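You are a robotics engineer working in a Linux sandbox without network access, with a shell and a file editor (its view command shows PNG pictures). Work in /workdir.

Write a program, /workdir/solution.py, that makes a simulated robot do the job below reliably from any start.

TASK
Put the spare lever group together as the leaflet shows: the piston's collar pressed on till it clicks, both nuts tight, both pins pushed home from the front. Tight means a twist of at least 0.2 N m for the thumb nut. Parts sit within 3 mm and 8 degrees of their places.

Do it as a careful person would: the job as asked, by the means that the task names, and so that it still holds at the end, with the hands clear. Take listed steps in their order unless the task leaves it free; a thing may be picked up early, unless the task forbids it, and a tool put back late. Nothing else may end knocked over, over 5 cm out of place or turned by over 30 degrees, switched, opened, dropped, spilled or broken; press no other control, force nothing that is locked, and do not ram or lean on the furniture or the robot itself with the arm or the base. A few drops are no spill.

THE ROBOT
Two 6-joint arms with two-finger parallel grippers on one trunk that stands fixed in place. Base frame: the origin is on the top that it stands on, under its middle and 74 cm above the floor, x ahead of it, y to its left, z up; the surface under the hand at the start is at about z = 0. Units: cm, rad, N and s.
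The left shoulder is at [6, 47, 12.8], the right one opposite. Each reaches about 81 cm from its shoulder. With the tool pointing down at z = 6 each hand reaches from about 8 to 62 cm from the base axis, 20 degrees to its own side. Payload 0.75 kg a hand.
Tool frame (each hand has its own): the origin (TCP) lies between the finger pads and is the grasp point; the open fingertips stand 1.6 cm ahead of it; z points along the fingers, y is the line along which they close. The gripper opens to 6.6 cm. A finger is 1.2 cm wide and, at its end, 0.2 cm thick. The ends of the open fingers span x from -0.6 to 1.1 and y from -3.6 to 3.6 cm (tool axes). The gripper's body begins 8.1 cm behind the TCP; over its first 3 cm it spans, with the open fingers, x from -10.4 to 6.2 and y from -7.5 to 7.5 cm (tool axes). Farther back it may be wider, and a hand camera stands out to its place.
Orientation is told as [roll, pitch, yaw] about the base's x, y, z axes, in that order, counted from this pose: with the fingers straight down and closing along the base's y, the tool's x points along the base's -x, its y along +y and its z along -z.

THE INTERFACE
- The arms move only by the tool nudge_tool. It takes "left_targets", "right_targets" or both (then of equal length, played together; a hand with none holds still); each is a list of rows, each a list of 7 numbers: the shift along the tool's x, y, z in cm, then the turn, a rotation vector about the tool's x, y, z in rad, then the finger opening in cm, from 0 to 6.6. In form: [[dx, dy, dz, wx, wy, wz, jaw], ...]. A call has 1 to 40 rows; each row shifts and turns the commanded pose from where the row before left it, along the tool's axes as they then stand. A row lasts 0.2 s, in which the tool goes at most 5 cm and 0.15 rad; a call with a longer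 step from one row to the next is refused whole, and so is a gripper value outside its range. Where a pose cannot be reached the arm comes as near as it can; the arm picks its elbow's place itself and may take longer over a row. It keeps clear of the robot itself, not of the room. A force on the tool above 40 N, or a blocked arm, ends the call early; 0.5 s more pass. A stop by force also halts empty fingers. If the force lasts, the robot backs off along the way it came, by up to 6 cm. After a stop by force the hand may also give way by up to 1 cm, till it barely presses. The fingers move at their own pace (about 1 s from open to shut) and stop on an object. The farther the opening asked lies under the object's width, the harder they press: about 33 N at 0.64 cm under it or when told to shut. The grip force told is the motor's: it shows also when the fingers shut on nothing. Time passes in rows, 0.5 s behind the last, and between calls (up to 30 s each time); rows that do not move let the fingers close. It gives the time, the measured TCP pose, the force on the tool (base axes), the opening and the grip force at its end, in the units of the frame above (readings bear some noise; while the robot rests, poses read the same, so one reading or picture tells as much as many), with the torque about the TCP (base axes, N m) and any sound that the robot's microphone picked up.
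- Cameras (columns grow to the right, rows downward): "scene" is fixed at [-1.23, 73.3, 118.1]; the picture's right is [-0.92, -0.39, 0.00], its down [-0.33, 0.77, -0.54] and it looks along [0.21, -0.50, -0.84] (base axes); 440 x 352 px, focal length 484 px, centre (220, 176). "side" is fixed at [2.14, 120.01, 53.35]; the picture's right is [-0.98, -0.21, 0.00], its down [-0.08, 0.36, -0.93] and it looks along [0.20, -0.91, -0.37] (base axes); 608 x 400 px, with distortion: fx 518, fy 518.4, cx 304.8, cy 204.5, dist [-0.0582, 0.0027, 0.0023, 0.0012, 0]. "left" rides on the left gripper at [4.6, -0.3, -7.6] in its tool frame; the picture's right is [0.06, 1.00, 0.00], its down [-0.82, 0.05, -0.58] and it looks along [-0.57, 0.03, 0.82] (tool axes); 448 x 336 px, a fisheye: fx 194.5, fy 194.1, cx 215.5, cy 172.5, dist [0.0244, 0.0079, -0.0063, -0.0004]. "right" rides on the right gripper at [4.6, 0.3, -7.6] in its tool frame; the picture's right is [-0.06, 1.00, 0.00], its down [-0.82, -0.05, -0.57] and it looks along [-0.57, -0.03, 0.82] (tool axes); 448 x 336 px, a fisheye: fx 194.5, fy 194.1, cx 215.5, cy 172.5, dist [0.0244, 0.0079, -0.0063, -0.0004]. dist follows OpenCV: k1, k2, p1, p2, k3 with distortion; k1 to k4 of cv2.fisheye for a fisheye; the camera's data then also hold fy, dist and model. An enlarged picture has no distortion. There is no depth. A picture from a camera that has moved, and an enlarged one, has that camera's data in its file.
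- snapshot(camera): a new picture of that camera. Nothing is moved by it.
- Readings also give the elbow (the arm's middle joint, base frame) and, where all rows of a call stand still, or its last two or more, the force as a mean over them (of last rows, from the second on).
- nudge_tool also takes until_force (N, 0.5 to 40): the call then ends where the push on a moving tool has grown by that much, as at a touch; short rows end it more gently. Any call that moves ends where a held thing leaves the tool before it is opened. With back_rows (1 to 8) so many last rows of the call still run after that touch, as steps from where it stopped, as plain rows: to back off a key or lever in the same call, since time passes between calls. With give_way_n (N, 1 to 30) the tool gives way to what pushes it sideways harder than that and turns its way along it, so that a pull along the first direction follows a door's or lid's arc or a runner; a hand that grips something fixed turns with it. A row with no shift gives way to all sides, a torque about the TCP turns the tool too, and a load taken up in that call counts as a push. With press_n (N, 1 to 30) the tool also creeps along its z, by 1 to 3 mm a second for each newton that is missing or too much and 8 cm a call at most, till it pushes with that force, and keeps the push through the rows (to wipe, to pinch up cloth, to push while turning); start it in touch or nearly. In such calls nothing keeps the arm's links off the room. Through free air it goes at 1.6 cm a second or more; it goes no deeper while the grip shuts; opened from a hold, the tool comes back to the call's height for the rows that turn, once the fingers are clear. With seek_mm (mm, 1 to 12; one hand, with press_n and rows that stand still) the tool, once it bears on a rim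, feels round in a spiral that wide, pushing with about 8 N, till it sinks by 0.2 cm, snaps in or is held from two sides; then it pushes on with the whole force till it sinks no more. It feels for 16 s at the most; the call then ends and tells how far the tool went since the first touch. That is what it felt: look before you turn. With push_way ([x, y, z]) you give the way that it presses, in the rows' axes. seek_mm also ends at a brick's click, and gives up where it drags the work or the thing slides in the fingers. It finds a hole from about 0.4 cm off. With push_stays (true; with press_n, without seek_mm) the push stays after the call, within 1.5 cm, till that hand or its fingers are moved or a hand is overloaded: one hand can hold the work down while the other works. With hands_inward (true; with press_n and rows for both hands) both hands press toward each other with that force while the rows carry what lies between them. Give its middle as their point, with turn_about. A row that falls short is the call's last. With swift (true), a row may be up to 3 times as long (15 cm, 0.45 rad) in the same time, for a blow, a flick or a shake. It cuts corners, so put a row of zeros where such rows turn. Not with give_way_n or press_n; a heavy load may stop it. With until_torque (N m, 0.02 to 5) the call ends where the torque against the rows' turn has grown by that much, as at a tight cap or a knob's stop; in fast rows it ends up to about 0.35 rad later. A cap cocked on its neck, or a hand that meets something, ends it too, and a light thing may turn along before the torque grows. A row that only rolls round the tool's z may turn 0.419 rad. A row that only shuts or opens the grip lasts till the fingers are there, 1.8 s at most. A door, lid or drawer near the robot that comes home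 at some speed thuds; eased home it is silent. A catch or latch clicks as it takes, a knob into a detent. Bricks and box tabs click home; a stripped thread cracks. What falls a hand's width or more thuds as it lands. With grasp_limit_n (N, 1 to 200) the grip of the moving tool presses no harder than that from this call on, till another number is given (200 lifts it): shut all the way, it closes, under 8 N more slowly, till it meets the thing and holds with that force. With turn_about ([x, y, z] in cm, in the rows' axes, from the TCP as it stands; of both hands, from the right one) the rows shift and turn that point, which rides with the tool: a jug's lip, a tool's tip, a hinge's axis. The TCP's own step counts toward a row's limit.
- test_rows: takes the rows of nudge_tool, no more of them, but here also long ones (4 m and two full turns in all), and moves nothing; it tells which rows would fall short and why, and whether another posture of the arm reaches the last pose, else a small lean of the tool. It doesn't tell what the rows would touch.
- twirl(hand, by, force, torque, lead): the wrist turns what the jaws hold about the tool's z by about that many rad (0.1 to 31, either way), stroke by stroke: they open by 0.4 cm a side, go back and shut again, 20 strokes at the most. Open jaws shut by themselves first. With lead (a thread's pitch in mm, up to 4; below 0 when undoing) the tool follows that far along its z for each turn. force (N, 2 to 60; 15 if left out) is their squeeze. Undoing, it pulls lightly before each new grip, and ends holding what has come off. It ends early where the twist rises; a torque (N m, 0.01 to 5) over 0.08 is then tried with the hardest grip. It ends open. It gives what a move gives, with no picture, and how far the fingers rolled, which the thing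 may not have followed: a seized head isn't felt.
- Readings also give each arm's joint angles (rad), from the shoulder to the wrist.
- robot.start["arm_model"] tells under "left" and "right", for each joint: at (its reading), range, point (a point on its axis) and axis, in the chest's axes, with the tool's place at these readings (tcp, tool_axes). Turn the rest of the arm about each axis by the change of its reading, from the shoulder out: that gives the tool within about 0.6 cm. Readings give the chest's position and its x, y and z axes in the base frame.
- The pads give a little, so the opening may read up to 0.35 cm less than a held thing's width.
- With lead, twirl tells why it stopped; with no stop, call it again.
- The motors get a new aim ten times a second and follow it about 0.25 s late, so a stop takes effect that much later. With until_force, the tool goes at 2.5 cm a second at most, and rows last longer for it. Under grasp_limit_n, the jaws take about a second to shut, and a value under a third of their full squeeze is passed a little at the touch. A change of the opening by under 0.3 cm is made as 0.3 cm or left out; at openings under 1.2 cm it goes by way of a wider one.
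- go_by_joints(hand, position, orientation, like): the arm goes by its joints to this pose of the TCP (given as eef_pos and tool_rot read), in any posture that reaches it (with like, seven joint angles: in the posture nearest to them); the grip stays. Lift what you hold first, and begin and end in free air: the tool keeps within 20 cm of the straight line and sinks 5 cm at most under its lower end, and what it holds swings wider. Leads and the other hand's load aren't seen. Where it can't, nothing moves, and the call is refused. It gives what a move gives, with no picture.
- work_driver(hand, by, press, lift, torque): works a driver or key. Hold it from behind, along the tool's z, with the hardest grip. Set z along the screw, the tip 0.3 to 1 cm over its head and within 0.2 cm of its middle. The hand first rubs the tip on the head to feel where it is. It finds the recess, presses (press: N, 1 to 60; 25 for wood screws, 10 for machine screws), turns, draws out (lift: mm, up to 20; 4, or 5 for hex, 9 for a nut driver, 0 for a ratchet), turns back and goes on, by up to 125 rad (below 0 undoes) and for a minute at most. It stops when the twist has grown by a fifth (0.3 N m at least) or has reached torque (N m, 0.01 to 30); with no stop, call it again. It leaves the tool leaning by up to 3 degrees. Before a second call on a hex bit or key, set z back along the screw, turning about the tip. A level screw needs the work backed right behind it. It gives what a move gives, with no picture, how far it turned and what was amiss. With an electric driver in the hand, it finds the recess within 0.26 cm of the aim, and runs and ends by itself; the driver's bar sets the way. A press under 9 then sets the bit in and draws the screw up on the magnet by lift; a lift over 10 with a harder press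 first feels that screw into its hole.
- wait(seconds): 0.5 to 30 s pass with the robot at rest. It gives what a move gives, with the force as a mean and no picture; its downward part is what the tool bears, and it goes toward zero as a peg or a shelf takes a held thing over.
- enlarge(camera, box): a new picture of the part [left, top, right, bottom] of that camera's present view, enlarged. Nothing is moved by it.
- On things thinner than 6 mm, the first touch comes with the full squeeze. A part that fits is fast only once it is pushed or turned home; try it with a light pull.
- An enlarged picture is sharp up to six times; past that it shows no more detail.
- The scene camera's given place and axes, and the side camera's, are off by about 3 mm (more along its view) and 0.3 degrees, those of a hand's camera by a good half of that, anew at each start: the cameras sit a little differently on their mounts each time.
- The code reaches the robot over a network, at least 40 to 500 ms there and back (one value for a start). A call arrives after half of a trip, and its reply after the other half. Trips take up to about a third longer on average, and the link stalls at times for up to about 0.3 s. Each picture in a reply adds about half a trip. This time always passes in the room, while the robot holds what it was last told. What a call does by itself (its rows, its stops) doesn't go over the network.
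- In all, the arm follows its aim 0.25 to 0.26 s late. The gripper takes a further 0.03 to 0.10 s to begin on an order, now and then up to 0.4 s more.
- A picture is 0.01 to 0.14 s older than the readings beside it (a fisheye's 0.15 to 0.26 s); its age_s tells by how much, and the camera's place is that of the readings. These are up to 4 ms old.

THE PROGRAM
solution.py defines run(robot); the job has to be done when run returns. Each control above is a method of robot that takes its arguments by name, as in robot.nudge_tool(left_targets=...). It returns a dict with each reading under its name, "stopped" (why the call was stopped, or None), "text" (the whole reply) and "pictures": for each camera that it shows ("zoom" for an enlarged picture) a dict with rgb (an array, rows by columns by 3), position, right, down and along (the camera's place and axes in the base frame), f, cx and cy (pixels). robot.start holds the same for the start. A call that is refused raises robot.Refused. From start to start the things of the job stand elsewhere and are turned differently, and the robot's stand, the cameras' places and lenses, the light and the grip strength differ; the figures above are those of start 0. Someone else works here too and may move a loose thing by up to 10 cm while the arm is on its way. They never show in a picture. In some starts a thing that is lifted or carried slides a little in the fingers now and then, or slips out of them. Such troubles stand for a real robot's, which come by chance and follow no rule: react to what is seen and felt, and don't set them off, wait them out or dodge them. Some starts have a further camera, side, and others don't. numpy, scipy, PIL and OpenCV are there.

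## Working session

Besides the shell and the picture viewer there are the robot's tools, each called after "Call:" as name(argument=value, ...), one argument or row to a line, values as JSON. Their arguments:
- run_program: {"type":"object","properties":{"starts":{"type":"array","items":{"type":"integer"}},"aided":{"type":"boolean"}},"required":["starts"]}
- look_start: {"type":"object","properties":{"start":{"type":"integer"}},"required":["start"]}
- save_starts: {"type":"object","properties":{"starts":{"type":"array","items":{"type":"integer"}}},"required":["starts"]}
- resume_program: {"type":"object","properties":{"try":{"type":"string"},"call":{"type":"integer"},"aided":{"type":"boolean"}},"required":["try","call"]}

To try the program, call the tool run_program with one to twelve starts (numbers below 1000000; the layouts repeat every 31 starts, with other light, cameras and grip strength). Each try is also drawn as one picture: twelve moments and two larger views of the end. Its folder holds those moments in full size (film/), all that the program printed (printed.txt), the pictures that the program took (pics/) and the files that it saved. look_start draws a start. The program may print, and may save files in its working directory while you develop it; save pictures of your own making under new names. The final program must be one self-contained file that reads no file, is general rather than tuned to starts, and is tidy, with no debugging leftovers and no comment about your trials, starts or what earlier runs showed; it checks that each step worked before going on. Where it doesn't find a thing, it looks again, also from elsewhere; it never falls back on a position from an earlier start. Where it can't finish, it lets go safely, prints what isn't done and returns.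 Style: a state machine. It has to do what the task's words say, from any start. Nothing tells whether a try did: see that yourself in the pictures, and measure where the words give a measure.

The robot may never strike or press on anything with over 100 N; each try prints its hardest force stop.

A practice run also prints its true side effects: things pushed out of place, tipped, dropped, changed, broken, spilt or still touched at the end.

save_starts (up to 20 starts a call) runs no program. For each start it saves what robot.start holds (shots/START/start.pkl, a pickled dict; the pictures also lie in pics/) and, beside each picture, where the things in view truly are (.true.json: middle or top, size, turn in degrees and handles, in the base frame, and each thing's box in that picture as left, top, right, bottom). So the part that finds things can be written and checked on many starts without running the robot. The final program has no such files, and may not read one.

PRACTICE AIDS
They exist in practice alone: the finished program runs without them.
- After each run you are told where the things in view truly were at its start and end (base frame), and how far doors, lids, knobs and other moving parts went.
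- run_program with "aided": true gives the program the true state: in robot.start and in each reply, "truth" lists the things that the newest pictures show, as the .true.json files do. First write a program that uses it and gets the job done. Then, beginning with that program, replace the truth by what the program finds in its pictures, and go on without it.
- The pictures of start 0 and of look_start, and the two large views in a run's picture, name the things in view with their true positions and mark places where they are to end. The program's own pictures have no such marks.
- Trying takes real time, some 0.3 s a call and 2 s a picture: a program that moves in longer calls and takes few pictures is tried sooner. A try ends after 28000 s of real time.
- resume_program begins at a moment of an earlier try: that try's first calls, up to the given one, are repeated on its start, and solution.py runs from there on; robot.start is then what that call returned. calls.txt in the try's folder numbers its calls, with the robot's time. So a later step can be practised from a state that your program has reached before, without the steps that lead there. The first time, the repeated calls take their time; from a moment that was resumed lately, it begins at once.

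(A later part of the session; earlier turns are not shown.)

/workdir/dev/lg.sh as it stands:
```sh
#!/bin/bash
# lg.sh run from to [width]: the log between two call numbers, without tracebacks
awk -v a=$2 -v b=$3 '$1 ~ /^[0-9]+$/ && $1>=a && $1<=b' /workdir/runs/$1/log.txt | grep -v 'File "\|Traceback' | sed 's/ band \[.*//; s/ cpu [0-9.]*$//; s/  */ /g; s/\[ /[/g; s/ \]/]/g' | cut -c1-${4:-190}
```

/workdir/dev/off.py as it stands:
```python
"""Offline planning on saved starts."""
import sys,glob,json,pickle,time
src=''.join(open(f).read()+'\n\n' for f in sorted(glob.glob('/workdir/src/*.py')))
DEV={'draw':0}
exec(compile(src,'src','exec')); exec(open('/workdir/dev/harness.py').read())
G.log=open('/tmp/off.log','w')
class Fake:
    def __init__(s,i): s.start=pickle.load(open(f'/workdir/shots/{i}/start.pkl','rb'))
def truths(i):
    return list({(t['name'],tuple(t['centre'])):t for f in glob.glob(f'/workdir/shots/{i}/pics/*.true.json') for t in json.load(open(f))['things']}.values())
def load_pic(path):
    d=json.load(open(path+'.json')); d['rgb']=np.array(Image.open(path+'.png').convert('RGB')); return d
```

```bash
cd /workdir; cat src/j_hands.py
```

```text
# ---------------------------------------------------------------- taking, carrying and setting down

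SOFT_GRIP_N = 4.0
LOAD_SAG = (0, 0.3, 0.25, 0, 0.15, 0)
HEAD_TOP = np.array([(x, y, z) for x, z in ((-5.6, 15.8), (3.5, 9.1), (-3.5, 9.1)) for y in (-1, 1)] + [
    (0, y, z) for y in (-5.8, 5.8) for z in (9.1, 11.5)])
LEADS = {PIN: (0, 0, 2.5), LEVER: (POST_X / 2, 0, -0.8)}  # the point of a part that goes in first


def slip(pose, slide, swing):
    """The covariance of a held part's pose if it slides between the fingers, and swings about the line between them."""
    lever = lever_to(pose[:3, 3], PINCH - 0.3 * UP)
    return lever @ np.diag([slide, slide / 6, slide, swing / 4, swing, swing / 4]) ** 2 @ lever.T


class Hands(Finder):
    """The cell with the skills that all parts need."""

    def rooms(self, thing):
        return {arm: self.room(arm, [thing], alone=True) for arm in self.arms}

    def look(self, arm, things, points=None, least=0.36):
        """Measure things in one picture from the hand; gives a fit or None for each."""
        if points is None:
            points = np.vstack([carry(t.world(), HEAD_TOP) if t.kind is HEAD else t.points() for t in things])
        picture = self.picture(arm.camera, points, 190 if things[0].kind is NUT else 90)
        return [self.measure(picture, arm.camera, thing, least) for thing in things]

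    def sight(self, arm, thing):
        """Measure a thing that is about to be handled; if it is not near where it was, it is lost."""
        for across, least in ((0.1, 0.36), (1.0, 0.5)):
            self.belief.loosen(thing, spread(across, 0, 0, 0.1 * across * bool(thing.kind.symmetry)))
            if self.look(arm, [thing], least=least)[0]:
                return
        thing.lose()
        raise Trouble(f"the {thing.kind.name} is not where it was")

    def look_at_load(self, arm, guides=(), points=None):
        """See how the part lies in the fingers now; the first of the `guides` has to be seen too."""
        self.belief.loosen(arm.held, slip(arm.held.pose, 0.06, 0.015))
        fits = self.look(arm, [arm.held, *guides], points)
        if fits[0] is None and not self.find_load(arm):
            raise Trouble(f"the {arm.held.kind.name} is not seen in the hand")
        if guides and fits[1] is None:
            self.sight(arm, guides[0])

    def find_load(self, arm):
        """Look for a held part that has slid or swung far in the fingers."""
        thing, camera = arm.held, arm.camera
        poses = [shift(*PINCH) @ frame(rot_y(a)) @ shift(*-PINCH) @ thing.pose for a in np.arange(-4, 5) * 0.17]
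        picture = self.picture(camera, carry(arm.world(), np.vstack([carry(pose, thing.kind.points) for pose in poses])))
        axes, blockers = in_axes(camera.pose[:3, :3].T), self.blockers(camera, thing)
        fits = [locate(picture, thing.body(), inv(camera.pose) @ pose, axes @ slip(pose, 0.35, 0.07) @ axes.T, blockers, tries=2)
                for pose in poses]
        best = max((fit for fit in fits if fit and fit.count >= 20), key=lambda fit: fit.score, default=None)
        if best is None or best.score < 0.42:
            return False
        pose = camera.pose @ best.pose
        thing.put(pose, slip(pose, 0.2, 0.05), arm)
        return self.look(arm, [thing])[0] is not None

    def approach(self, arm, goal):
        """Travel to a posture just above the parts, with the other arm out of the way."""
        self.park(self.other(arm))
        self.travel(arm, goal, self.check_table)

    def take(self, thing, move):
        """Come down on a part, looking at it twice, grip it and lift it into free air."""
        arm, grip, kind, berth = move.arm, move.grip, thing.kind, thing.berth
        room = self.room(arm, [thing], alone=True)

        def tool():
            return thing.world() @ move.take.turn @ grip.pose

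        def back():
            return way_off(kind, thing.world(), grip, berth)

        self.set_jaw(arm, wide_for(grip))
        self.approach(arm, (way_out(arm, tool(), back(), arm.jaw, room, rise=4.0) or move.take.way)[-1])
        if thing.holder:
            self.sight(arm, thing.holder)
        self.sight(arm, thing)
        if kind is PISTON and not berth:
            self.sight_tongue(arm.camera, thing)
        self.settle(arm, shift(*back()) @ tool(), tolerance=0.3, slack=0.5, tries=2, speed=1.2)
        self.sight(arm, thing)
        self.settle(arm, shift(*back()) @ tool(), way=-unit(back()), tolerance=0.12, slack=0.4)
        arm.lane = unit(back())
        if self.ease(arm, tool(), 0.9) > 0.35:
            raise Trouble(f"the fingers met something beside the {kind.name}")
        self.settle(arm, tool(), tolerance=0.16, slack=0.17, tries=2)
        out = back()
        self.play(arm, arm.rows_to_rest())
        self.set_jaw(arm, 0.0, grasp_limit_n=SOFT_GRIP_N if kind is SEAL else 200)
        if not -0.6 < arm.width - grip.width < 0.3:
            raise Trouble(f"the grip on the {kind.name} is {arm.width:.2f} cm wide")
        pose, thing.taken_from = inv(arm.world()) @ thing.world() @ move.take.turn, thing.whereabouts()
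        pose[1, 3] = inv(grip.pose)[1, 3]
        thing.put(pose, slip(pose, 0.1, 0.03) + spread(0.04, 0.04, 0.012, 0.015), arm)
        arm.held, arm.grip_width = thing, max(arm.width, grip.width)
        arm.doubt_aim(LOAD_SAG)
        if kind is PIN and berth:
            self.draw_out(arm, berth)
            out = arm.lane = UP
        way = way_out(arm, arm.world(), out, arm.width, room, self.load_of(arm))
        if way is None:
            raise Trouble(f"no way to lift the {kind.name}")
        self.drive(arm, way[1:], 0.8)
        self.look_at_load(arm)

    def draw_out(self, arm, berth):
        """Pull the held pin from its hole till the tip is seen to be clear, since a light holder may follow it."""
        pin, way = arm.held, berth.way()
        for _ in range(4):
            left = berth.back + 0.3 - (pin.world() - berth.world())[:3, 3] @ way
            if left < 0.3:
                return
            self.ease(arm, shift(*way * left - UP * 0.04) @ arm.world(), 0.7)
            self.belief.loosen(berth.holder.holder or berth.holder, spread(0.5, 0, 0, 0.03))
            self.look_at_load(arm, [berth.holder], np.vstack([pin.points(), carry(berth.world(), CUBE * 2.5)]))
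        raise Trouble("the pin does not come out")

    def bring(self, arm, place, guides=()):
        """Carry the held part to the start of its way in, and through each gate; gives the turn that it has there."""
        thing, kind = arm.held, arm.held.kind
        stand = stand_to_leave(arm, kind, place, Grip(inv(thing.pose), arm.width, 0), self.room(arm, alone=True), 30.0, 0.6)
        if stand is None:
            raise Trouble(f"the {kind.name} cannot be brought to its place in this grip")

        def tool(distance):
            return place.world(distance) @ stand.turn @ inv(thing.pose)

        def lead():
            return carry(thing.pose, LEADS.get(kind, (0, 0, 0)))

        def reaches(distance, step, within):
            there = self.miss(arm, tool(distance), lead(), -place.way())[1] < 0.15
            return there or self.ease(arm, tool(distance), step, lead()) < within

        def passes(gate, end):
            self.look_at_load(arm, guides)
            self.settle(arm, tool(gate + 0.35), lead(), -place.way())
            if reaches(max(gate - 0.65, end), 1.2, 0.3) and reaches(end, 0.9, 0.5):
                return True
            self.ease(arm, tool(min(gate + 1.2, place.back)), 1.2, lead())
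            self.belief.loosen(thing, slip(thing.pose, 0.1, 0.04))
            self.doubt_place(place)
            return False

        self.approach(arm, stand.way[-1])
        self.doubt_place(place)
        self.look_at_load(arm, guides)
        self.settle(arm, tool(place.back), lead(), -place.way(), tolerance=0.25, slack=0.3, tries=2, speed=1.0)
        arm.lane = place.way()
        for gate, end in zip(place.gates, [gate + 0.6 for gate in place.gates[1:]] + [place.drop]):
            if not any(passes(gate, end) for _ in range(5)):
                raise Trouble(f"the {kind.name} does not go in")
        if not place.gates:
            reaches(place.drop, 0.8, 0.5)
        return stand.turn

    def doubt_place(self, place):
        """What a place stands on may have slid a little."""
        base = place.holder
        while base and base.holder:
            base = base.holder
        if base:
            self.belief.loosen(base, spread(0.1, 0, 0, 0.008))

    def let_go(self, arm, place, turn):
        """Open the fingers a little, and draw the hand back into free air."""
        thing = arm.held
        self.play(arm, arm.rows_to_rest())
        self.set_jaw(arm, arm.grip_width + 0.8, rows=3, grasp_limit_n=200)
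        arm.held = None
        arm.doubt_aim(LOAD_SAG)
        if place.holder:
            thing.put(place.pose @ turn, spread(0.05, 0.05, 0.005, 0.02), place.holder, place)
        else:
            thing.put(place.pose @ turn, spread(0.3, 0.02, 0.003, 0.05))
        self.withdraw(arm, [thing])

    def set_down(self, arm, anyhow=False):
        """Set the held part down on a free spot in its pose of rest, or `anyhow` as it hangs; tells whether it was."""
        thing, room = arm.held, self.room(arm, alone=True)
        with suppress(Trouble):
            self.look_at_load(arm)
        grip, hanging = Grip(inv(thing.pose), arm.width, 0), frame(DOWNWARD) @ thing.pose
        hanging[:3, 3] -= carry(hanging, thing.kind.points).min(0)
        for rest, limit in itertools.product([rest_of(thing.kind)] + [hanging] * anyhow, (2.0, 30.0)):
            for spot in free_spots(thing.kind, rest, room, thing.middle()[:2])[::7]:
                stand = stand_to_leave(arm, thing.kind, spot, grip, room, limit)
                if stand:
                    self.approach(arm, stand.way[-1])
                    self.ease(arm, spot.world(spot.drop) @ stand.turn @ grip.pose, 0.9)
                    self.let_go(arm, spot, stand.turn)
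                    return True
        return False

    def withdraw(self, arm, near):
        """Back off the way the hand came till it is past the things that it is `near`, then go up into free air."""
        load, axis, room = self.load_of(arm), arm.lane, self.room(arm, near)
        ends = (carry(arm.world(), np.vstack([load, PINCH])) @ axis).min()
        past = max([0.5] + [(t.points() @ axis).max() - ends + 0.6 for t in near])
        past = past if axis[2] > 0.9 else min(past, 3.3)
        for distance in (past, 0.6 * past, 0.3 * past, 0.3):
            way = way_out(arm, arm.world(), axis * distance, arm.width, room, load, rise=2.0)
            if way:
                arm.lane = UP
                return self.drive(arm, way[1:], 1.0)
        raise Trouble(f"no way out for the {arm.name} hand")

    def retreat(self, arm):
        """Get the hand into free air from wherever it was stopped."""
        free = clearance(arm, arm.q, arm.width, self.room(arm), self.load_of(arm)) > FREE_AIR - 0.5
        if free and lowest(arm, arm.q, NO_LOAD) > 8 and (arm.held or arm.jaw > 0):
            return
        if not arm.held and arm.jaw < JAW_MAX:
            self.set_jaw(arm, arm.width + 0.8, rows=3, grasp_limit_n=200)
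        hand = carry(arm.world(), np.vstack([self.load_of(arm), finger_points(arm.width)]))
        near = [t for t in self.things if t.placed and t is not arm.held
                and Room(t.solids(), table=False).distance(hand).min() < 0.6]
        try:
            self.withdraw(arm, near)
        except Trouble:
            self.play(arm, [[*map(float, arm.world()[2, :3]), 0.0, 0.0, 0.0]] * 6)
            arm.forget_aim()
            arm.lane = UP

    def check_load(self, arm, place):
        """If the fingers have shut, the part has gone on into the `place` that it was entering, or else it is lost."""
        thing = arm.held
        if not thing or self.attempt(arm, [STILL] * 3) or arm.width > arm.grip_width - (1.5 if thing.kind is SEAL else 0.5):
            return
        arm.held, M, rest = None, thing.world(), rest_of(thing.kind)
        below = flat(M[0, 3], M[1, 3], 0, yaw_of(M @ inv(rest))) @ rest
        thing.put(place.pose, spread(0.05, 0.05, 0.005, 0.02), place.holder, place if place.holder else None)
        if not place.has_entered(M):
            thing.lose([thing.taken_from, thing.whereabouts(), (below, None, None)])
```

```bash
cd /workdir; cat src/k_fit.py src/l_job.py
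```

```text
# ---------------------------------------------------------------- pressing, screwing and pinning

NUT_SEAT_Z, NUT_GRIP_Z, NUT_JAW = 10.6, 11.4, 3.25
NUT_SINK = 0.125 / (2 * math.pi)  # cm for each rad
TIGHT_TWIST, FULL_TWIST, ROLL_FRICTION = 0.2, 0.34, 0.04  # N m


def roll_rows(angle, most):
    count = int(math.ceil(abs(angle) / most))
    return [[0.0] * 5 + [angle / count]] * count


class Strokes:
    """How an arm stands on a nut at the start of each stroke, and how far it can roll from there."""

    def __init__(self, nut, arm, q, span):
        self.nut, self.arm, self.span = nut, arm, span
        self.axes = nut.holder.world()[:3, :3].T @ arm.pose_at(q)[:3, :3]

    def tool(self, height=0.0):
        x, y, z = self.nut.pose[:3, 3]
        ends = np.array([x, y, max(NUT_GRIP_Z, z + 0.45) + height])
        return self.nut.holder.world() @ frame(self.axes, ends - self.axes @ ON_ROLL_AXIS)


class Fitter(Hands):
    """The skills that make the parts fast."""

    def stand_over(self, thing, grips, height, jaw, near):
        """Bring the best-placed empty hand over a seated part; gives the arm, and its pose at a height over the grip."""
        seat, options = thing.berth, []
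        for arm, grip in itertools.product(self.arms, grips):
            room = self.room(arm, near, alone=True)
            stand = best_stand(arm, seat.world(), thing.kind, grip, UP * height, grip.width + 0.1, room, False)
            if stand:
                options.append((stand.cost + grip.cost, arm, grip, stand))
        if not options:
            raise Trouble(f"no way for a hand to the {thing.kind.name}")
        _, arm, grip, stand = min(options, key=lambda o: o[0])

        def tool(above):
            return seat.world(above) @ stand.turn @ grip.pose

        self.set_jaw(arm, jaw, rows=3)
        self.approach(arm, stand.way[-1])
        self.sight(arm, seat.holder)
        way = way_out(arm, tool(height - 0.1), UP * 0.1, arm.width, self.room(arm, near, alone=True)) or stand.way
        self.drive(arm, way[:0:-1], 1.0)
        self.settle(arm, tool(height), tolerance=0.2, slack=0.4, tries=3)
        return arm, tool

    def push_on(self, arm, way, most, limit):
        """Aim up to `most` cm beyond what the hand meets, till a snap is heard or the force is `limit`; tells how far it went."""
        self.snapped, beyond, start = False, 0.0, carry(arm.world(), PINCH)
        while beyond < most and norm(arm.force) < limit and not self.snapped:
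            step = 0.4 if 0.5 < beyond and norm(arm.force) < limit - 10 else 0.25
            went = self.shove(arm, way, step)
            if went is None:
                return float((carry(arm.world(), PINCH) - start) @ way)
            beyond = max(0.0, beyond + step - went)
            if (carry(arm.world(), PINCH) - start) @ way > 3.0:
                break
        went = float((carry(arm.world(), PINCH) - start) @ way)
        self.shove(arm, way, -beyond)
        return went

    def press_collar(self, collar, piston):
        """Press on the collar's boss with the fingertips on both sides of the rod, till it clicks."""
        arm, tool = self.stand_over(collar, pokes(1.6, 1.8, range(-30, 31, 5)), 2.8, 2.6, [collar])
        self.set_jaw(arm, 1.85, rows=4)
        self.look(arm, [piston.holder, piston])
        self.settle(arm, tool(2.6))
        self.ease(arm, tool(0.5), 0.7)
        self.push_on(arm, -UP, 4.5, 37.0)
        clicked = self.snapped
        self.ease(arm, tool(3.0), 1.5)
        self.set_jaw(arm, 2.6, rows=3)
        self.withdraw(arm, [collar])
        if not clicked:
            raise Trouble("the collar has not clicked")

    def press_cover(self, cover, piston):
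        """Press the cover down on both sides of the rod; tells how far above its seat it is felt to lie."""
        arm, tool = self.stand_over(cover, pokes(1.0, 5.4, range(-40, 41, 8)), 3.0, 5.4, [cover])
        self.look(arm, [cover.holder, piston])
        self.ease(arm, tool(0.0), 0.7)
        self.push_on(arm, -UP, 1.0, 30.0)
        height = self.miss(arm, tool(0.0), PINCH, -UP)[1]
        self.withdraw(arm, [cover, piston])
        return arm, height

    def square_piston(self, piston):
        """Pinch the flat end of the rod, which turns it into line with the post's."""
        grips = [pinch((0, 0, 11.45), 2.4, lean, cost=(lean / 30) ** 2) for lean in (0, 10, -10, 20, -20, 30, -30, -40)]
        arm, tool = self.stand_over(piston, grips, 2.2, 2.4, [piston])
        self.look(arm, [piston.holder, piston])
        self.settle(arm, tool(2.0), tolerance=0.1)
        self.ease(arm, tool(0.0), 1.0)
        self.settle(arm, tool(0.0), tolerance=0.1, tries=3)
        self.play(arm, arm.rows_to_rest())
        self.set_jaw(arm, 0.0, grasp_limit_n=12.0)
        width = arm.width
        self.set_jaw(arm, 2.4, rows=3, grasp_limit_n=200)
        piston.put(piston.berth.pose, spread(0.04, 0.05, 0.004, 0.02), piston.holder, piston.berth)
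        self.withdraw(arm, [piston])
        if not 0.3 < width < 1.0:
            raise Trouble(f"the end of the piston rod is felt {width:.2f} cm wide")

    def turning_stand(self, arm, nut):
        """The arm's posture at the start of a stroke on a nut, and the roll that there is room for; or None."""
        spot = carry(nut.holder.world(), (*nut.pose[:2, 3], NUT_GRIP_Z))
        room = self.room(arm, [nut], alone=True)
        tool = frame(rot_z(math.atan2(*(spot - arm.shoulder)[1::-1])) @ DOWNWARD, spot + UP * PINCH[2])
        q = leaned_into_reach(arm, shift(z=1.8) @ tool, spot + UP * 1.8, 0.0)
        q = None if q is None else arm.reach(shift(z=-1.8) @ arm.pose_at(q))
        if q is None:
            return None
        rolls = np.arange(-2.7, 2.71, 0.05)
        free = [elbow_room(arm, np.r_[q[:5], roll], NUT_JAW, room) > 0.3 for roll in rolls]
        runs = [list(run) for fine, run in itertools.groupby(range(len(rolls)), free.__getitem__) if fine]
        if not runs:
            return None
        run = max(runs, key=lambda r: len(r) - 3 * abs(rolls[r].mean()))
        return np.r_[q[:5], rolls[run[0]]], min(rolls[run[-1]] - rolls[run[0]], 2.0)

    def start_nut(self, arm, place, turn):
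        """Press the held nut onto its stud till it is seen to sit on the thread."""
        nut, head = arm.held, place.holder

        def tool(distance):
            return place.world(distance) @ turn @ inv(nut.pose)

        for _ in range(5):
            self.look_at_load(arm, [head])
            self.settle(arm, tool(0.7), nut.pose[:3, 3], tolerance=0.06)
            self.ease(arm, tool(0.0), 0.8, nut.pose[:3, 3])
            for _ in range(2):
                self.shove(arm, -UP, 0.4)
            self.play(arm, arm.rows_to_rest())
            self.belief.loosen(nut, slip(nut.pose, 0.1, 0.04))
            self.look_at_load(arm, [head])
            off = gap(place.world(), nut.world())[:3]
            if norm(off[:2]) < 0.2 and off[2] < 0.17:
                return
            self.step(arm, tool(0.9), nut.pose[:3, 3], UP, 0.1, 0.4, True)
        raise Trouble("the thumb nut does not start on its stud")

    def grasp_nut(self, nut):
        """Put the open fingers round a nut on its stud, at the start of a stroke."""
        stands = [(arm, *stand) for arm in self.arms for stand in [self.turning_stand(arm, nut)] if stand]
        if not stands:
            raise Trouble("no room to turn the thumb nut")
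        strokes = Strokes(nut, *max(stands, key=lambda s: s[2] + 4 * tilt_of(s[0].pose_at(s[1]))))
        arm = strokes.arm
        way = way_out(arm, strokes.tool(), UP * 1.8, NUT_JAW, self.room(arm, [nut], alone=True))
        if way is None:
            raise Trouble("no way for a hand to the thumb nut")
        self.set_jaw(arm, NUT_JAW, rows=2)
        self.approach(arm, way[-1])
        self.watch_nut(strokes)
        self.settle(arm, strokes.tool(1.8), ON_ROLL_AXIS, tolerance=0.12, slack=0.4)
        if self.ease(arm, strokes.tool(), 0.9, ON_ROLL_AXIS) > 0.4:
            raise Trouble("the fingers met something beside the thumb nut")
        return strokes

    def watch_nut(self, strokes):
        nut = strokes.nut
        self.belief.loosen(nut.holder, spread(0.1, 0, 0, 0.01))
        self.belief.loosen(nut, spread(0, 0.15, 0, 0))
        for thing, fit in zip((nut.holder, nut), self.look(strokes.arm, [nut.holder, nut])):
            if fit is None:
                self.sight(strokes.arm, thing)

    def centre_on_nut(self, strokes):
        self.settle(strokes.arm, strokes.tool(), ON_ROLL_AXIS, tolerance=0.14, slack=0.25, tries=3)

    def run_down(self, strokes):
        """Turn a nut with a light grip, which cannot drag the head, till it is about to meet the cover."""
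        arm, nut, span = strokes.arm, strokes.nut, strokes.span
        shut = [row + [0.0] for row in [STILL, *roll_rows(span, 0.4), STILL]]
        stalls = 0
        while nut.pose[2, 3] > NUT_SEAT_Z + 0.13 and stalls < 3:
            before = nut.pose[2, 3]
            count = int(np.clip((before - NUT_SEAT_Z - 0.08) / NUT_SINK / span, 1, 7 / span))
            for _ in range(count):
                self.centre_on_nut(strokes)
                self.play(arm, arm.rows_to_rest() + shut + [STILL] * 2 + roll_rows(-span, 0.4) + [STILL],
                          grasp_limit_n=6.0 + 5 * stalls)
            self.watch_nut(strokes)
            stalls += before - nut.pose[2, 3] < 0.3 * count * span * NUT_SINK

    def tighten(self, strokes):
        """Turn a nut with the hardest grip till it bears, then pull it up; gives the twist that it took."""
        arm = strokes.arm

        def grip():
            self.centre_on_nut(strokes)
            self.play(arm, arm.rows_to_rest() + [STILL + [0.0]], grasp_limit_n=200)
            arm.jaw = 0.0
            return arm.q[5]

        def release(roll):
            arm.aim[5] = arm.reading[5]
            self.set_jaw(arm, NUT_JAW, rows=3)
            self.drive(arm, [np.r_[arm.q[:5], roll]], 2.0)

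        for _ in range(int(20 / strokes.span)):
            roll = grip()
            bears = self.attempt(arm, roll_rows(strokes.span, 0.06), until_torque=0.18)
            release(roll)
            if bears:
                roll, twists = grip(), [0.0]
                while len(twists) < 7 and sum(twists[-2:]) / 2 < FULL_TWIST:
                    self.play(arm, roll_rows(0.1, 0.05) + [STILL] * 2)
                    twists.append(-float(arm.moment @ arm.world()[:3, 2]))
                release(roll)
                twist = max(np.convolve(twists, (0.5, 0.5), "valid")) - ROLL_FRICTION
                if twist > TIGHT_TWIST:
                    return twist
            self.watch_nut(strokes)
        raise Trouble("the thumb nut does not come tight")
# ---------------------------------------------------------------- the job

TRIES_A_STEP = 7
SEATED_WITHIN = 0.22, math.radians(6)


class Step:
    """A step of the leaflet: a part to bring to its place, or an `action` on a part that is there."""

    def __init__(self, text, thing, place=None, guides=(), action=None):
        self.text, self.thing, self.place, self.guides, self.action = text, thing, place, list(guides), action
        self.done, self.troubles, self.shunned = False, 0, []


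class Job:
    """The state machine: each state does its work and gives the next state."""

    def __init__(self, robot):
        self.cell = cell = Fitter(robot)
        head, board, liner, piston = (cell.add(kind) for kind in (HEAD, BOARD, LINER, PISTON))
        low_seal, high_seal, collar, spacer, *nuts = (cell.add(kind) for kind in (SEAL, SEAL, COLLAR, SPACER, NUT, NUT))
        cover, lever, *pins = stocked = [cell.add(kind) for kind, _ in ON_BOARD]
        for thing, (kind, pose) in zip(stocked, ON_BOARD):
            berth = Place(board, pose, 2.9, axis=FRONT) if kind is PIN else None
            thing.put(pose, spread(0.06, 0.03, 0.006, 0.008), board, berth)
        self.piston, on_rod = piston, [head, piston]

        def seat(text, thing, guides, z, *way_in):
            return Step(text, thing, Place(head, shift(z=z), *way_in), guides)

        self.steps = [
            seat("put the liner in", liner, [head], 3.2, 6.5, 1.15, [5.92]),
            seat("put the piston in", piston, [head], 3.0, 7.2, 0.05, [6.6]),
            seat("put the first seal on", low_seal, on_rod, 3.8, 12.6, 5.75, [12.0, 5.8]),
            seat("put the spacer ring on", spacer, on_rod, 4.6, 11.8, 4.9, [11.2, 5.0]),
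            seat("put the second seal on", high_seal, on_rod, 5.4, 11.0, 4.15, [10.4, 4.2]),
            seat("put the collar on", collar, on_rod, 6.2, 10.2, 4.4, [9.6, 7.8]),
            Step("press the collar till it clicks", collar, action=partial(cell.press_collar, collar, piston)),
            seat("put the cover on", cover, on_rod, 9.6, 6.8, 1.85, [6.2, 1.92])]
        for nut, y in zip(nuts, (STUD_Y, -STUD_Y)):
            self.steps += [Step("start a thumb nut", nut, Place(head, shift(0, y, 11.3), 1.2, 0.7), [head]),
                           Step("run a thumb nut down", nut, action=partial(self.turn_nut, nut, cell.run_down))]
        self.steps += [Step("tighten a thumb nut", nut, action=partial(self.turn_nut, nut, cell.tighten))
                       for nut in reversed(nuts)]
        self.steps += [Step("turn the piston rod into line", piston, action=partial(cell.square_piston, piston)),
                       Step("put the lever on", lever, Place(head, shift(0.08, 0, PIVOT_Z), 2.6, 0.05, [1.8]), on_rod)]
        self.steps += [Step("push a pin home", pin, Place(lever, shift(x, -0.84, 0) @ ALONG_Y, 3.7, 0.0, [2.5], FRONT),
                            [lever, head]) for pin, x in zip(pins, (POST_X, 0.0))]
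        self.step, self.move, self.state = self.steps[0], None, self.survey

    def run(self):
        while self.state:
            try:
                self.state = self.state()
            except (Trouble, self.cell.robot.Refused) as trouble:
                print(f"Trouble while trying to {self.step.text}: {trouble}")
                self.step.troubles += 1
                self.state = {self.give_up: self.finish, self.finish: None}.get(self.state, self.recover)
        undone = [step.text for step in self.steps if not step.done]
        print("Not done: " + "; ".join(undone) if undone else "The lever group is put together.")

    def survey(self):
        self.cell.survey()
        return self.choose

    def choose(self):
        cell = self.cell
        for step in self.steps:
            step.done &= step.thing.berth is not None
        if all(step.done for step in self.steps):
            return self.finish
        self.step = step = next(step for step in self.steps if not step.done)
        if step.troubles >= TRIES_A_STEP:
            return self.give_up
        if cell.missing():
            return self.search
        if step.action:
            return self.fasten
        if step.thing.berth is step.place:
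            return self.check
        return self.fit if isinstance(step.thing.holder, Arm) else self.fetch

    def search(self):
        self.cell.search()
        if self.cell.missing():
            raise Trouble("not found: " + ", ".join(thing.kind.name for thing in self.cell.missing()))
        return self.choose

    def fetch(self):
        cell, thing = self.cell, self.step.thing
        self.move = first_move(thing, self.step.place, cell.rooms(thing), self.step.shunned)
        if self.move is None:
            raise Trouble(f"no grip for the {thing.kind.name}")
        cell.take(thing, self.move)
        return self.fit

    def fit(self):
        cell, step, arm, place = self.cell, self.step, self.move.arm, self.move.place
        home = place is step.place
        turn = cell.bring(arm, place, step.guides if home else [])
        if home and step.thing.kind is NUT:
            cell.start_nut(arm, place, turn)
        if home and step.thing.kind is PIN:
            cell.push_on(arm, -place.way(), 0.5, 35.0)
        cell.let_go(arm, place, turn)
        if not home:
            cell.sight(arm, step.thing)
        return self.check if home else self.choose

    def check(self):
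        """See or feel that the part is in its place; if it is not, it is taken again from where it is."""
        cell, step, arm = self.cell, self.step, self.move.arm
        thing, kind = step.thing, step.thing.kind
        if kind is COVER:
            arm, height = cell.press_cover(thing, self.piston)
            step.done = abs(height) < 0.35
            if not step.done:
                thing.put(shift(z=height) @ thing.pose, spread(0.2, 0.3, 0.08, 0.06), thing.holder, thing.berth)
                cell.look(arm, [thing])
        elif kind in (SEAL, SPACER, COLLAR):
            step.done = True
        else:
            seat = thing.pose
            cell.belief.loosen(thing, spread(0.15 if kind in (PIN, LEVER) else 0.0, 0.3, 0.02, 0.02))
            if not cell.look(arm, [*step.guides[:1], thing])[-1]:
                cell.sight(arm, thing)
            off = gap(seat, thing.pose)
            step.done = norm(off[:3]) < SEATED_WITHIN[0] + 0.1 * (kind is NUT) and norm(off[3:5]) < SEATED_WITHIN[1]
        if not step.done:
            return self.take_again()
        return self.choose

    def take_again(self):
        print(f"The {self.step.thing.kind.name} is not in its place; taking it again.")
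        self.step.troubles += 1
        return self.fetch if self.step.troubles < TRIES_A_STEP else self.give_up

    def fasten(self):
        self.step.action()
        self.step.done = True
        return self.choose

    def turn_nut(self, nut, how):
        strokes = self.cell.grasp_nut(nut)
        how(strokes)
        self.cell.withdraw(strokes.arm, [nut])

    def recover(self):
        """Get both hands into free air; a part that keeps giving trouble is set down and gripped anew."""
        cell = self.cell
        if self.step.troubles > TRIES_A_STEP + 2:
            return self.give_up
        if self.move and self.step.troubles > 1:
            self.step.shunned.append(self.move)
        for arm in cell.arms:
            cell.check_load(arm, self.move and self.move.place)
            cell.retreat(arm)
            thing = arm.held
            if thing and self.step.troubles % 2 == 0 and cell.set_down(arm):
                cell.sight(arm, thing)
        return self.survey if cell.clutter is Unsurveyed else self.choose

    def give_up(self):
        for arm in self.cell.arms:
            if arm.held:
                self.cell.set_down(arm, anyhow=True)
        return self.finish

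    def finish(self):
        for arm in self.cell.arms:
            self.cell.park(arm)


def run(robot):
    Job(robot).run()
```

```bash
cd /workdir; cat src/e_belief.py; cat dev/x7.py; cat dev/ed.py; cat dev/build.py
```

```text
# ---------------------------------------------------------------- what is believed about poses

def spread(across, up, tilt, turn):
    """A pose's covariance from the standard deviations of its shifts and turns."""
    return np.diag([across, across, up, tilt, tilt, turn]) ** 2


def lever_to(point, origin):
    """Takes a shift and a turn about `origin` to the shift of `point` and that turn."""
    A = np.eye(6)
    A[:3, 3:] = -skew(point - origin)
    return A


def in_axes(R):
    return np.kron(np.eye(2), R)


class Belief:
    """One Kalman filter over the arms' joint offsets, the cameras' mounts and the poses of the things."""

    def __init__(self):
        self.members, self.cov = [], np.zeros((0, 0))

    def enrol(self, member):
        self.members.append(member)
        self.cov = np.pad(self.cov, (0, 6))
        return slice(len(self.cov) - 6, len(self.cov))

    def restart(self, member, cov):
        self.cov[member.slot] = self.cov[:, member.slot] = 0
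        self.loosen(member, cov)

    def loosen(self, member, cov):
        self.cov[member.slot, member.slot] += cov

    def expect(self, camera, thing, size):
        """The thing's pose in the camera's axes, the covariance of that, and its slopes by the filter's state."""
        C, M = camera.world(), thing.world()
        slopes = in_axes(C[:3, :3].T) @ (thing.slopes(M[:3, 3]) - camera.slopes(M[:3, 3]))
        guess = inv(C) @ M
        wobble = lever_to(guess[:3, 3], np.zeros(3))
        noise = wobble @ spread(0.015, 0.015, 0.001, 0.001) @ wobble.T + np.diag([0.02] * 3 + [0.025 / size] * 3) ** 2
        return guess, slopes @ self.cov @ slopes.T + noise, slopes

    def learn(self, expected, fit):
        """Take in a fit that was made with the expected pose and its covariance as the prior."""
        guess, cov, slopes = expected
        gain = self.cov @ slopes.T
        step = gain @ np.linalg.solve(cov, gap(guess, fit.pose))
        self.cov -= gain @ np.linalg.solve(np.eye(6) + fit.info @ cov, fit.info) @ gain.T
        self.cov = (self.cov + self.cov.T) / 2
        for member in self.members:
            member.correct(step[member.slot])


class Node:
    """Something with an uncertain pose in its holder's frame, or in the base frame if it has no holder."""

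    def __init__(self, belief, pose, cov, holder=None):
        self.belief, self.slot = belief, belief.enrol(self)
        self.put(pose, cov, holder)

    def put(self, pose, cov, holder=None):
        self.pose, self.holder = pose, holder
        self.belief.restart(self, cov)

    def world(self):
        return self.holder.world() @ self.pose if self.holder else self.pose

    def slopes(self, point):
        """How a point that rides on this node shifts and turns for a step of the filter's state."""
        slopes = self.holder.slopes(point) if self.holder else np.zeros((6, len(self.belief.cov)))
        axes = self.holder.world()[:3, :3] if self.holder else EYE
        slopes[:, self.slot] += lever_to(point, self.world()[:3, 3]) @ in_axes(axes)
        return slopes

    def correct(self, step):
        self.pose = nudged(self.pose, step)


class Thing(Node):
    """A part, lost until it is put somewhere; `berth` is the place that it has to be drawn out of, if any."""

    def __init__(self, belief, kind):
        super().__init__(belief, np.eye(4), np.zeros((6, 6)))
        self.kind, self.found, self.haunts, self.taken_from = kind, False, [], None

    def put(self, pose, cov, holder=None, berth=None):
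        super().put(pose, cov, holder)
        self.found, self.berth = True, berth

    def whereabouts(self):
        return self.pose, self.holder, self.berth

    def lose(self, haunts=None):
        """The thing has to be looked for, first at its `haunts` or else where it was."""
        self.found, self.haunts = False, haunts or [self.whereabouts()]

    @property
    def lost(self):
        return not self.found or isinstance(self.holder, Thing) and self.holder.lost

    @property
    def placed(self):
        return bool(self.found or self.haunts) and (not isinstance(self.holder, Thing) or self.holder.placed)

    def body(self):
        return seal_body(self.holder.width) if self.kind is SEAL and isinstance(self.holder, Arm) else self.kind.body

    def points(self):
        return carry(self.world(), self.kind.points)

    def middle(self):
        return carry(self.world(), self.kind.middle)

    def solids(self):
        return posed(self.world(), self.kind.solids)


class Camera(Node):
    """A camera, fixed or on a hand; `lens` is its picture from the start."""

    def __init__(self, belief, name, data, arm=None):
        self.name, self.lens, self.table_hue = name, Picture(data), None
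        if arm:
            super().__init__(belief, inv(arm.world()) @ self.lens.pose, spread(0.2, 0.17, 0.003, 0.003), arm)
        else:
            super().__init__(belief, self.lens.pose, spread(0.4, 0.5, 0.006, 0.006))


_print=print
def print(*a):
    say('PRINT',*a); _print(f'[{G.n}]',' '.join(map(str,a)).replace('Trouble while trying to','T:')[:130])
def state_traced(name):
    f=getattr(Job,name)
    @functools.wraps(f)
    def g(self):
        if name=='choose' and DEV.get('ck',1):
            k=sum(s.done for s in self.steps)
            if k!=getattr(G,'k',-1) and not self.cell.missing():
                G.k=k; self.state=self.choose; checkpoint(self,f'{k:02d}')
                if k>=DEV.get('stop',99): return None
        if name!='choose': say('STATE',name,'|',self.step.text,f'| real {time.time()-G.t0:.0f} cpu {time.process_time():.0f}')
        try: r=f(self)
        except Trouble: say(''.join(traceback.format_exc().splitlines(True)[-12:])); raise
        if name=='fetch': say('PLAN',self.move.arm.name,f'cost {self.move.cost:.2f} grip {self.move.grip.cost:.2f}','home' if self.move.place is self.step.place else 'RELAY')
        return r
    setattr(Job,name,g)
for n in ('survey','choose','search','fetch','fit','check','fasten','recover','give_up','finish'): state_traced(n)
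TRIES_A_STEP=DEV.get('tries',TRIES_A_STEP)
def run(robot):
    tap=Tap(robot)
    try:
        if DEV.get('from_'):
            job=restore(DEV['from_'],tap); job.cell.robot=tap; G.last=robot.start; G.k=sum(s.done for s in job.steps)
        else: job=Job(tap)
        job.run()
    except Exception:
        say(traceback.format_exc()); _print(traceback.format_exc()[-600:])
    finish()
def sub(f,a,b,n=1):
    f='/workdir/src/'+f if '/' not in f else f
    s=open(f).read(); assert s.count(a)>=1,(f,a); assert n==0 or s.count(a)==n,(f,a,s.count(a)); open(f,'w').write(s.replace(a,b))
"""python3 dev/build.py [experiment.py] [KEY=value ...]: builds solution.py; with no arguments the clean one."""
import sys,glob
src=''.join(open(f).read().rstrip('\n')+'\n\n\n' for f in sorted(glob.glob('/workdir/src/*.py'))).rstrip('\n')+'\n'
args=sys.argv[1:]
if args:
    opts={a.split('=')[0]:eval(a.split('=',1)[1]) for a in args if '=' in a}
    src+='\nDEV = '+repr(opts)+'\n'+open('/workdir/dev/harness.py').read()
    for a in args:
        if a.endswith('.py'): src+='\n'+open('/workdir/dev/'+a).read()
open('/workdir/solution.py','w').write(src)
compile(src,'solution.py','exec'); print(len(src.splitlines()),'lines')
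```

```bash
cd /workdir; cat dev/cl.py dev/p1.py dev/fin.py dev/lq.sh; ls runs | tail -20; df -h /workdir | tail -1
```

```text
exec(open('/workdir/dev/off.py').read())
def clutter_image(cell):
    cl=cell.clutter
    h=(cl.solid*(np.arange(cl.solid.shape[2])+1)).max(2); low=np.where(cl.solid.any(2),cl.solid.argmax(2),0)
    im=cv2.applyColorMap((h*8.5).astype(np.uint8),cv2.COLORMAP_JET); im[h==0]=255; im[(low>2)&(np.indices(h.shape).sum(0)%2==0)]=0
    im=cv2.resize(im,None,fx=5,fy=5,interpolation=cv2.INTER_NEAREST)
    for t in cell.things:
        if t.found:
            for p in (t.points()[::3,:2]-cl.LOW[:2]+.5)*5: cv2.circle(im,(int(p[1]),int(p[0])),1,(90,90,90),-1)
    return im[::-1,::-1]
if __name__=='__main__':
    ims=[clutter_image(restore(f'/workdir/runs/{d}/ck_00.pkl',None).cell) for d in sys.argv[1:]]; ims+=[ims[0]*0]*(len(ims)%2)
    cv2.imwrite('/tmp/m.png',np.vstack([np.hstack(ims[i:i+2]) for i in range(0,len(ims),2)]))
exec(open('/workdir/dev/off.py').read())
# plan and route all steps offline on all layouts; clutter from the true boxes
def job_for(lay):
    job=Job(Fake(lay)); cell=job.cell; T=truths(lay); used=[]
    for t in cell.things[:10]:
        c=[x for x in T if NAMES.get(x['name']) is t.kind and not any(x is u for u in used)]
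        if not c and t.kind is BOARD:
            cv=[x for x in T if x['name'] in('cylinder cover','hand lever')][0]; t.put(true_pose(cv)@inv(ON_BOARD[cv['name']=='hand lever'][1]),spread(.1,.1,.01,.01)); continue
        if not c: t.put(shift(*((-2+5*(t is cell.things[9]),-9,.8) if t.kind is NUT else (20,20,0))),spread(.1,.1,.01,.01),cell.things[1] if t.kind is NUT else None); continue
        used.append(c[0]); P=true_pose(c[0]); b=cell.things[1]
        t.put(inv(b.world())@P,spread(.1,.1,.01,.01),b) if t.kind is NUT else t.put(P,spread(.1,.1,.01,.01))
    cell.clutter=BoxClutter(T)
    for a in cell.arms: a.reading=station(a,*STATIONS[0])
    return job
class Got(Exception): pass
def probe(cell,f):
    def ap(arm,goal):
        cell.other(arm).reading=station(cell.other(arm),*STATIONS[0]); arm.reading=station(arm,*STATIONS[0])
        raise Got(arm.name[0]+f"{math.degrees(math.pi-tilt_of(arm.pose_at(goal))):.0f}"+('' if cell.route(arm,goal) else '!'))
    cell.set_jaw=lambda *a,**k: None; cell.approach=ap
    try: f()
    except Got as e: return f' [{e}]'
    except Trouble as e: return ' [NONE]'
def plan_all(job,line):
    cell=job.cell
    for s in job.steps:
        if s.place:
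            for k in range(2):
                t0=time.time(); m=first_move(s.thing,s.place,cell.rooms(s.thing),[])
                line+=f" {s.thing.kind.name[:2]}:"+(f"{m.arm.name[0]}{m.cost:.1f}{'' if m.place is s.place else 'R'}" if m else 'NONE')+(f"({time.time()-t0:.0f}s)" if time.time()-t0>4 else '')
                if not m: break
                a=m.arm; m.leave=stand_to_leave(a,s.thing.kind,m.place,m.grip,cell.rooms(s.thing)[a],30); cell.other(a).reading=station(cell.other(a),*STATIONS[0])-cell.other(a).offsets; room=cell.room(a); load=carry(inv(m.grip.pose),s.thing.kind.points)
                if route(a,m.take.way[-1],wide_for(m.grip),room,NO_LOAD) is None: line+='!1'
                a.reading=m.take.way[-1]-a.offsets
                if route(a,m.leave.way[-1],m.grip.width,cell.room(a,[s.thing]),load) is None: line+='!2'
                a.reading=m.leave.way[-1]-a.offsets
                if route(a,station(a,*STATIONS[0]),6.6,cell.room(a,[s.thing]),NO_LOAD) is None: line+='!3'
                if m.place is s.place: break
                s.thing.put(m.place.pose,spread(.1,.1,.01,.01))
            s.thing.put(s.place.pose,spread(.1,.1,.01,.01),s.place.holder,s.place)
            if s.thing.kind is COVER: line+=probe(cell,lambda: cell.press_cover(s.thing,job.piston))
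        elif s.text.startswith(('press','turn the')):
            line+=probe(cell,s.action)
        elif 'down' in s.text:
            s.thing.pose[2,3]=10.6; st=[(a,*x) for a in cell.arms for x in [cell.turning_stand(a,s.thing)] if x]
            line+=' turn:'+(','.join(f"{a.name[0]}{math.degrees(math.pi-tilt_of(a.pose_at(q))):.0f}/{sp:.1f}" for a,q,sp in st) or 'NONE')
    print(line,flush=True)
if __name__=='__main__':
    for d in sys.argv[1:]:
        if 'start' in d:
            job=restore(f'/workdir/runs/{d}/ck_00.pkl',None); plan_all(job,d)
        else: plan_all(job_for(int(d)),d)
"""final truth in the head's frame"""
exec(open('/workdir/dev/off.py').read())
for run in sys.argv[1:]:
    T={}
    for n,name,k,r in pickle.load(open(f'/workdir/runs/{run}/calls.pkl','rb')):
        L=truth_list(r)
        for nm in {t['name'] for t in L}:
            mine=[t for t in L if t['name']==nm]
            if len(mine)>=len(T.get(nm,[])): T[nm]=mine
    H=inv(true_pose(T['spare group head'][0]))
    print(run,*[f"{nm[-5:]} {carry(H,t['centre'])-c}" for nm,c in (('hand lever',(5.42,0,14.8)),('cross pin',(0,-.39,14.8)),('thumb nut',(0,0,11.4)),('piston collar',(0,0,7.0))) for t in T.get(nm,[])])
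#!/bin/bash
# lq.sh run from to [width]: the log between two call numbers, quiet
/workdir/dev/lg.sh $1 $2 $3 ${4:-170} | grep -v "ease(\|park(\|travel(\|approach(\|check_table\|^[0-9 .]*-> \|shove(\|check_load\|retreat(" | sed 's/^ *\([0-9]*\) [0-9.]* /\1 /; s/\. nudge //; s/ M \[[^]]*\]//; s/{.grasp_limit_n.: \([0-9.]*\)}/g\1/'
044_start4
044_start8
045_start12
045_start13
045_start17
045_start26
045_start27
045_start3
045_start4
045_start8
046_start1
046_start12
046_start13
046_start15
046_start20
046_start23
046_start24
046_start27
046_start3
046_start30
/dev/vda        252G  6.1G   76G   8% /
```

```bash
cd /workdir; python3 dev/cl.py 046_start15 046_start23; python3 - <<'E'
import cv2,numpy as np
m=cv2.imread('/tmp/m.png')
a=[cv2.resize(cv2.imread(f'/workdir/shots/{s}/pics/'+sorted(p for p in __import__('os').listdir(f'/workdir/shots/{s}/pics') if 'scene' in p and p.endswith('png'))[0]),(665,532)) for s in (15,23)]
cv2.imwrite('/tmp/m.png',np.vstack([m,np.hstack(a)[:,:m.shape[1]]]))
E
```

```text
(no output)
```

View /tmp/m.png

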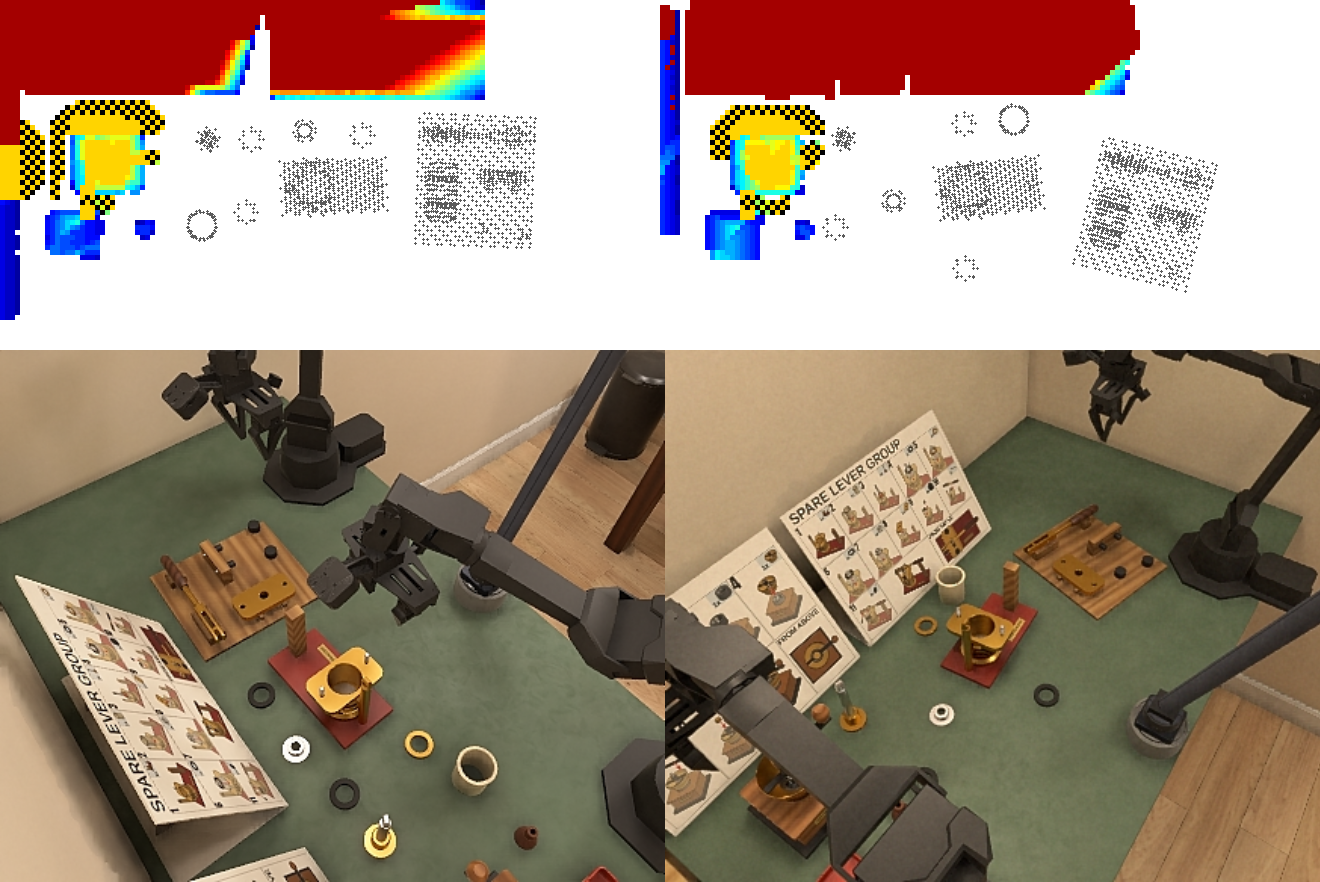

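```bash
cd /workdir; cat dev/off.py | head -80; grep -a PRINT runs/046_start15/log.txt runs/046_start23/log.txt; ls runs/046_start15/*.pkl runs/046_start23/*.pkl
```

```text
"""Offline planning on saved starts."""
import sys,glob,json,pickle,time
src=''.join(open(f).read()+'\n\n' for f in sorted(glob.glob('/workdir/src/*.py')))
DEV={'draw':0}
exec(compile(src,'src','exec')); exec(open('/workdir/dev/harness.py').read())
G.log=open('/tmp/off.log','w')
class Fake:
    def __init__(s,i): s.start=pickle.load(open(f'/workdir/shots/{i}/start.pkl','rb'))
def truths(i):
    return list({(t['name'],tuple(t['centre'])):t for f in glob.glob(f'/workdir/shots/{i}/pics/*.true.json') for t in json.load(open(f))['things']}.values())
def load_pic(path):
    d=json.load(open(path+'.json')); d['rgb']=np.array(Image.open(path+'.png').convert('RGB')); return d
runs/046_start15/log.txt: 241  356.0  PRINT Trouble while trying to put the second seal on: the seal is not where it was
runs/046_start15/log.txt: 253  369.4  PRINT Trouble while trying to put the second seal on: not in its place: seal
runs/046_start15/log.txt: 292  441.5  PRINT Trouble while trying to put the collar on: no grip for the collar
runs/046_start15/log.txt: 292  441.5  PRINT Trouble while trying to put the collar on: no grip for the collar
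runs/046_start15/log.txt: 292  441.5  PRINT Trouble while trying to put the collar on: no grip for the collar
runs/046_start15/log.txt: 292  441.5  PRINT Trouble while trying to put the collar on: no grip for the collar
runs/046_start15/log.txt: 294  480.2  PRINT Not done: put the collar on; press the collar till it clicks; put the cover on; start a thumb nut; run a thumb nut down; start a thumb nut; run a thumb nut down; tighten a thumb nut; tighten a thumb nut; turn the piston rod into line; put the lever on; push a pin home; push a pin home
runs/046_start23/log.txt: 196  251.5  PRINT Trouble while trying to put the spacer ring on: no grip for the spacer ring
runs/046_start23/log.txt: 196  251.5  PRINT Trouble while trying to put the spacer ring on: no grip for the spacer ring
runs/046_start23/log.txt: 196  251.5  PRINT Trouble while trying to put the spacer ring on: no grip for the spacer ring
runs/046_start23/log.txt: 196  251.5  PRINT Trouble while trying to put the spacer ring on: no grip for the spacer ring
runs/046_start23/log.txt: 198  288.9  PRINT Not done: put the spacer ring on; put the second seal on; put the collar on; press the collar till it clicks; put the cover on; start a thumb nut; run a thumb nut down; start a thumb nut; run a thumb nut down; tighten a thumb nut; tighten a thumb nut; turn the piston rod into line; put the lever on; push a pin home; push a pin home
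runs/046_start15/calls.pkl
runs/046_start15/ck_00.pkl
runs/046_start15/ck_01.pkl
runs/046_start15/ck_02.pkl
runs/046_start15/ck_03.pkl
runs/046_start15/ck_04.pkl
runs/046_start15/ck_05.pkl
runs/046_start23/calls.pkl
runs/046_start23/ck_00.pkl
runs/046_start23/ck_01.pkl
runs/046_start23/ck_02.pkl
runs/046_start23/ck_03.pkl
```

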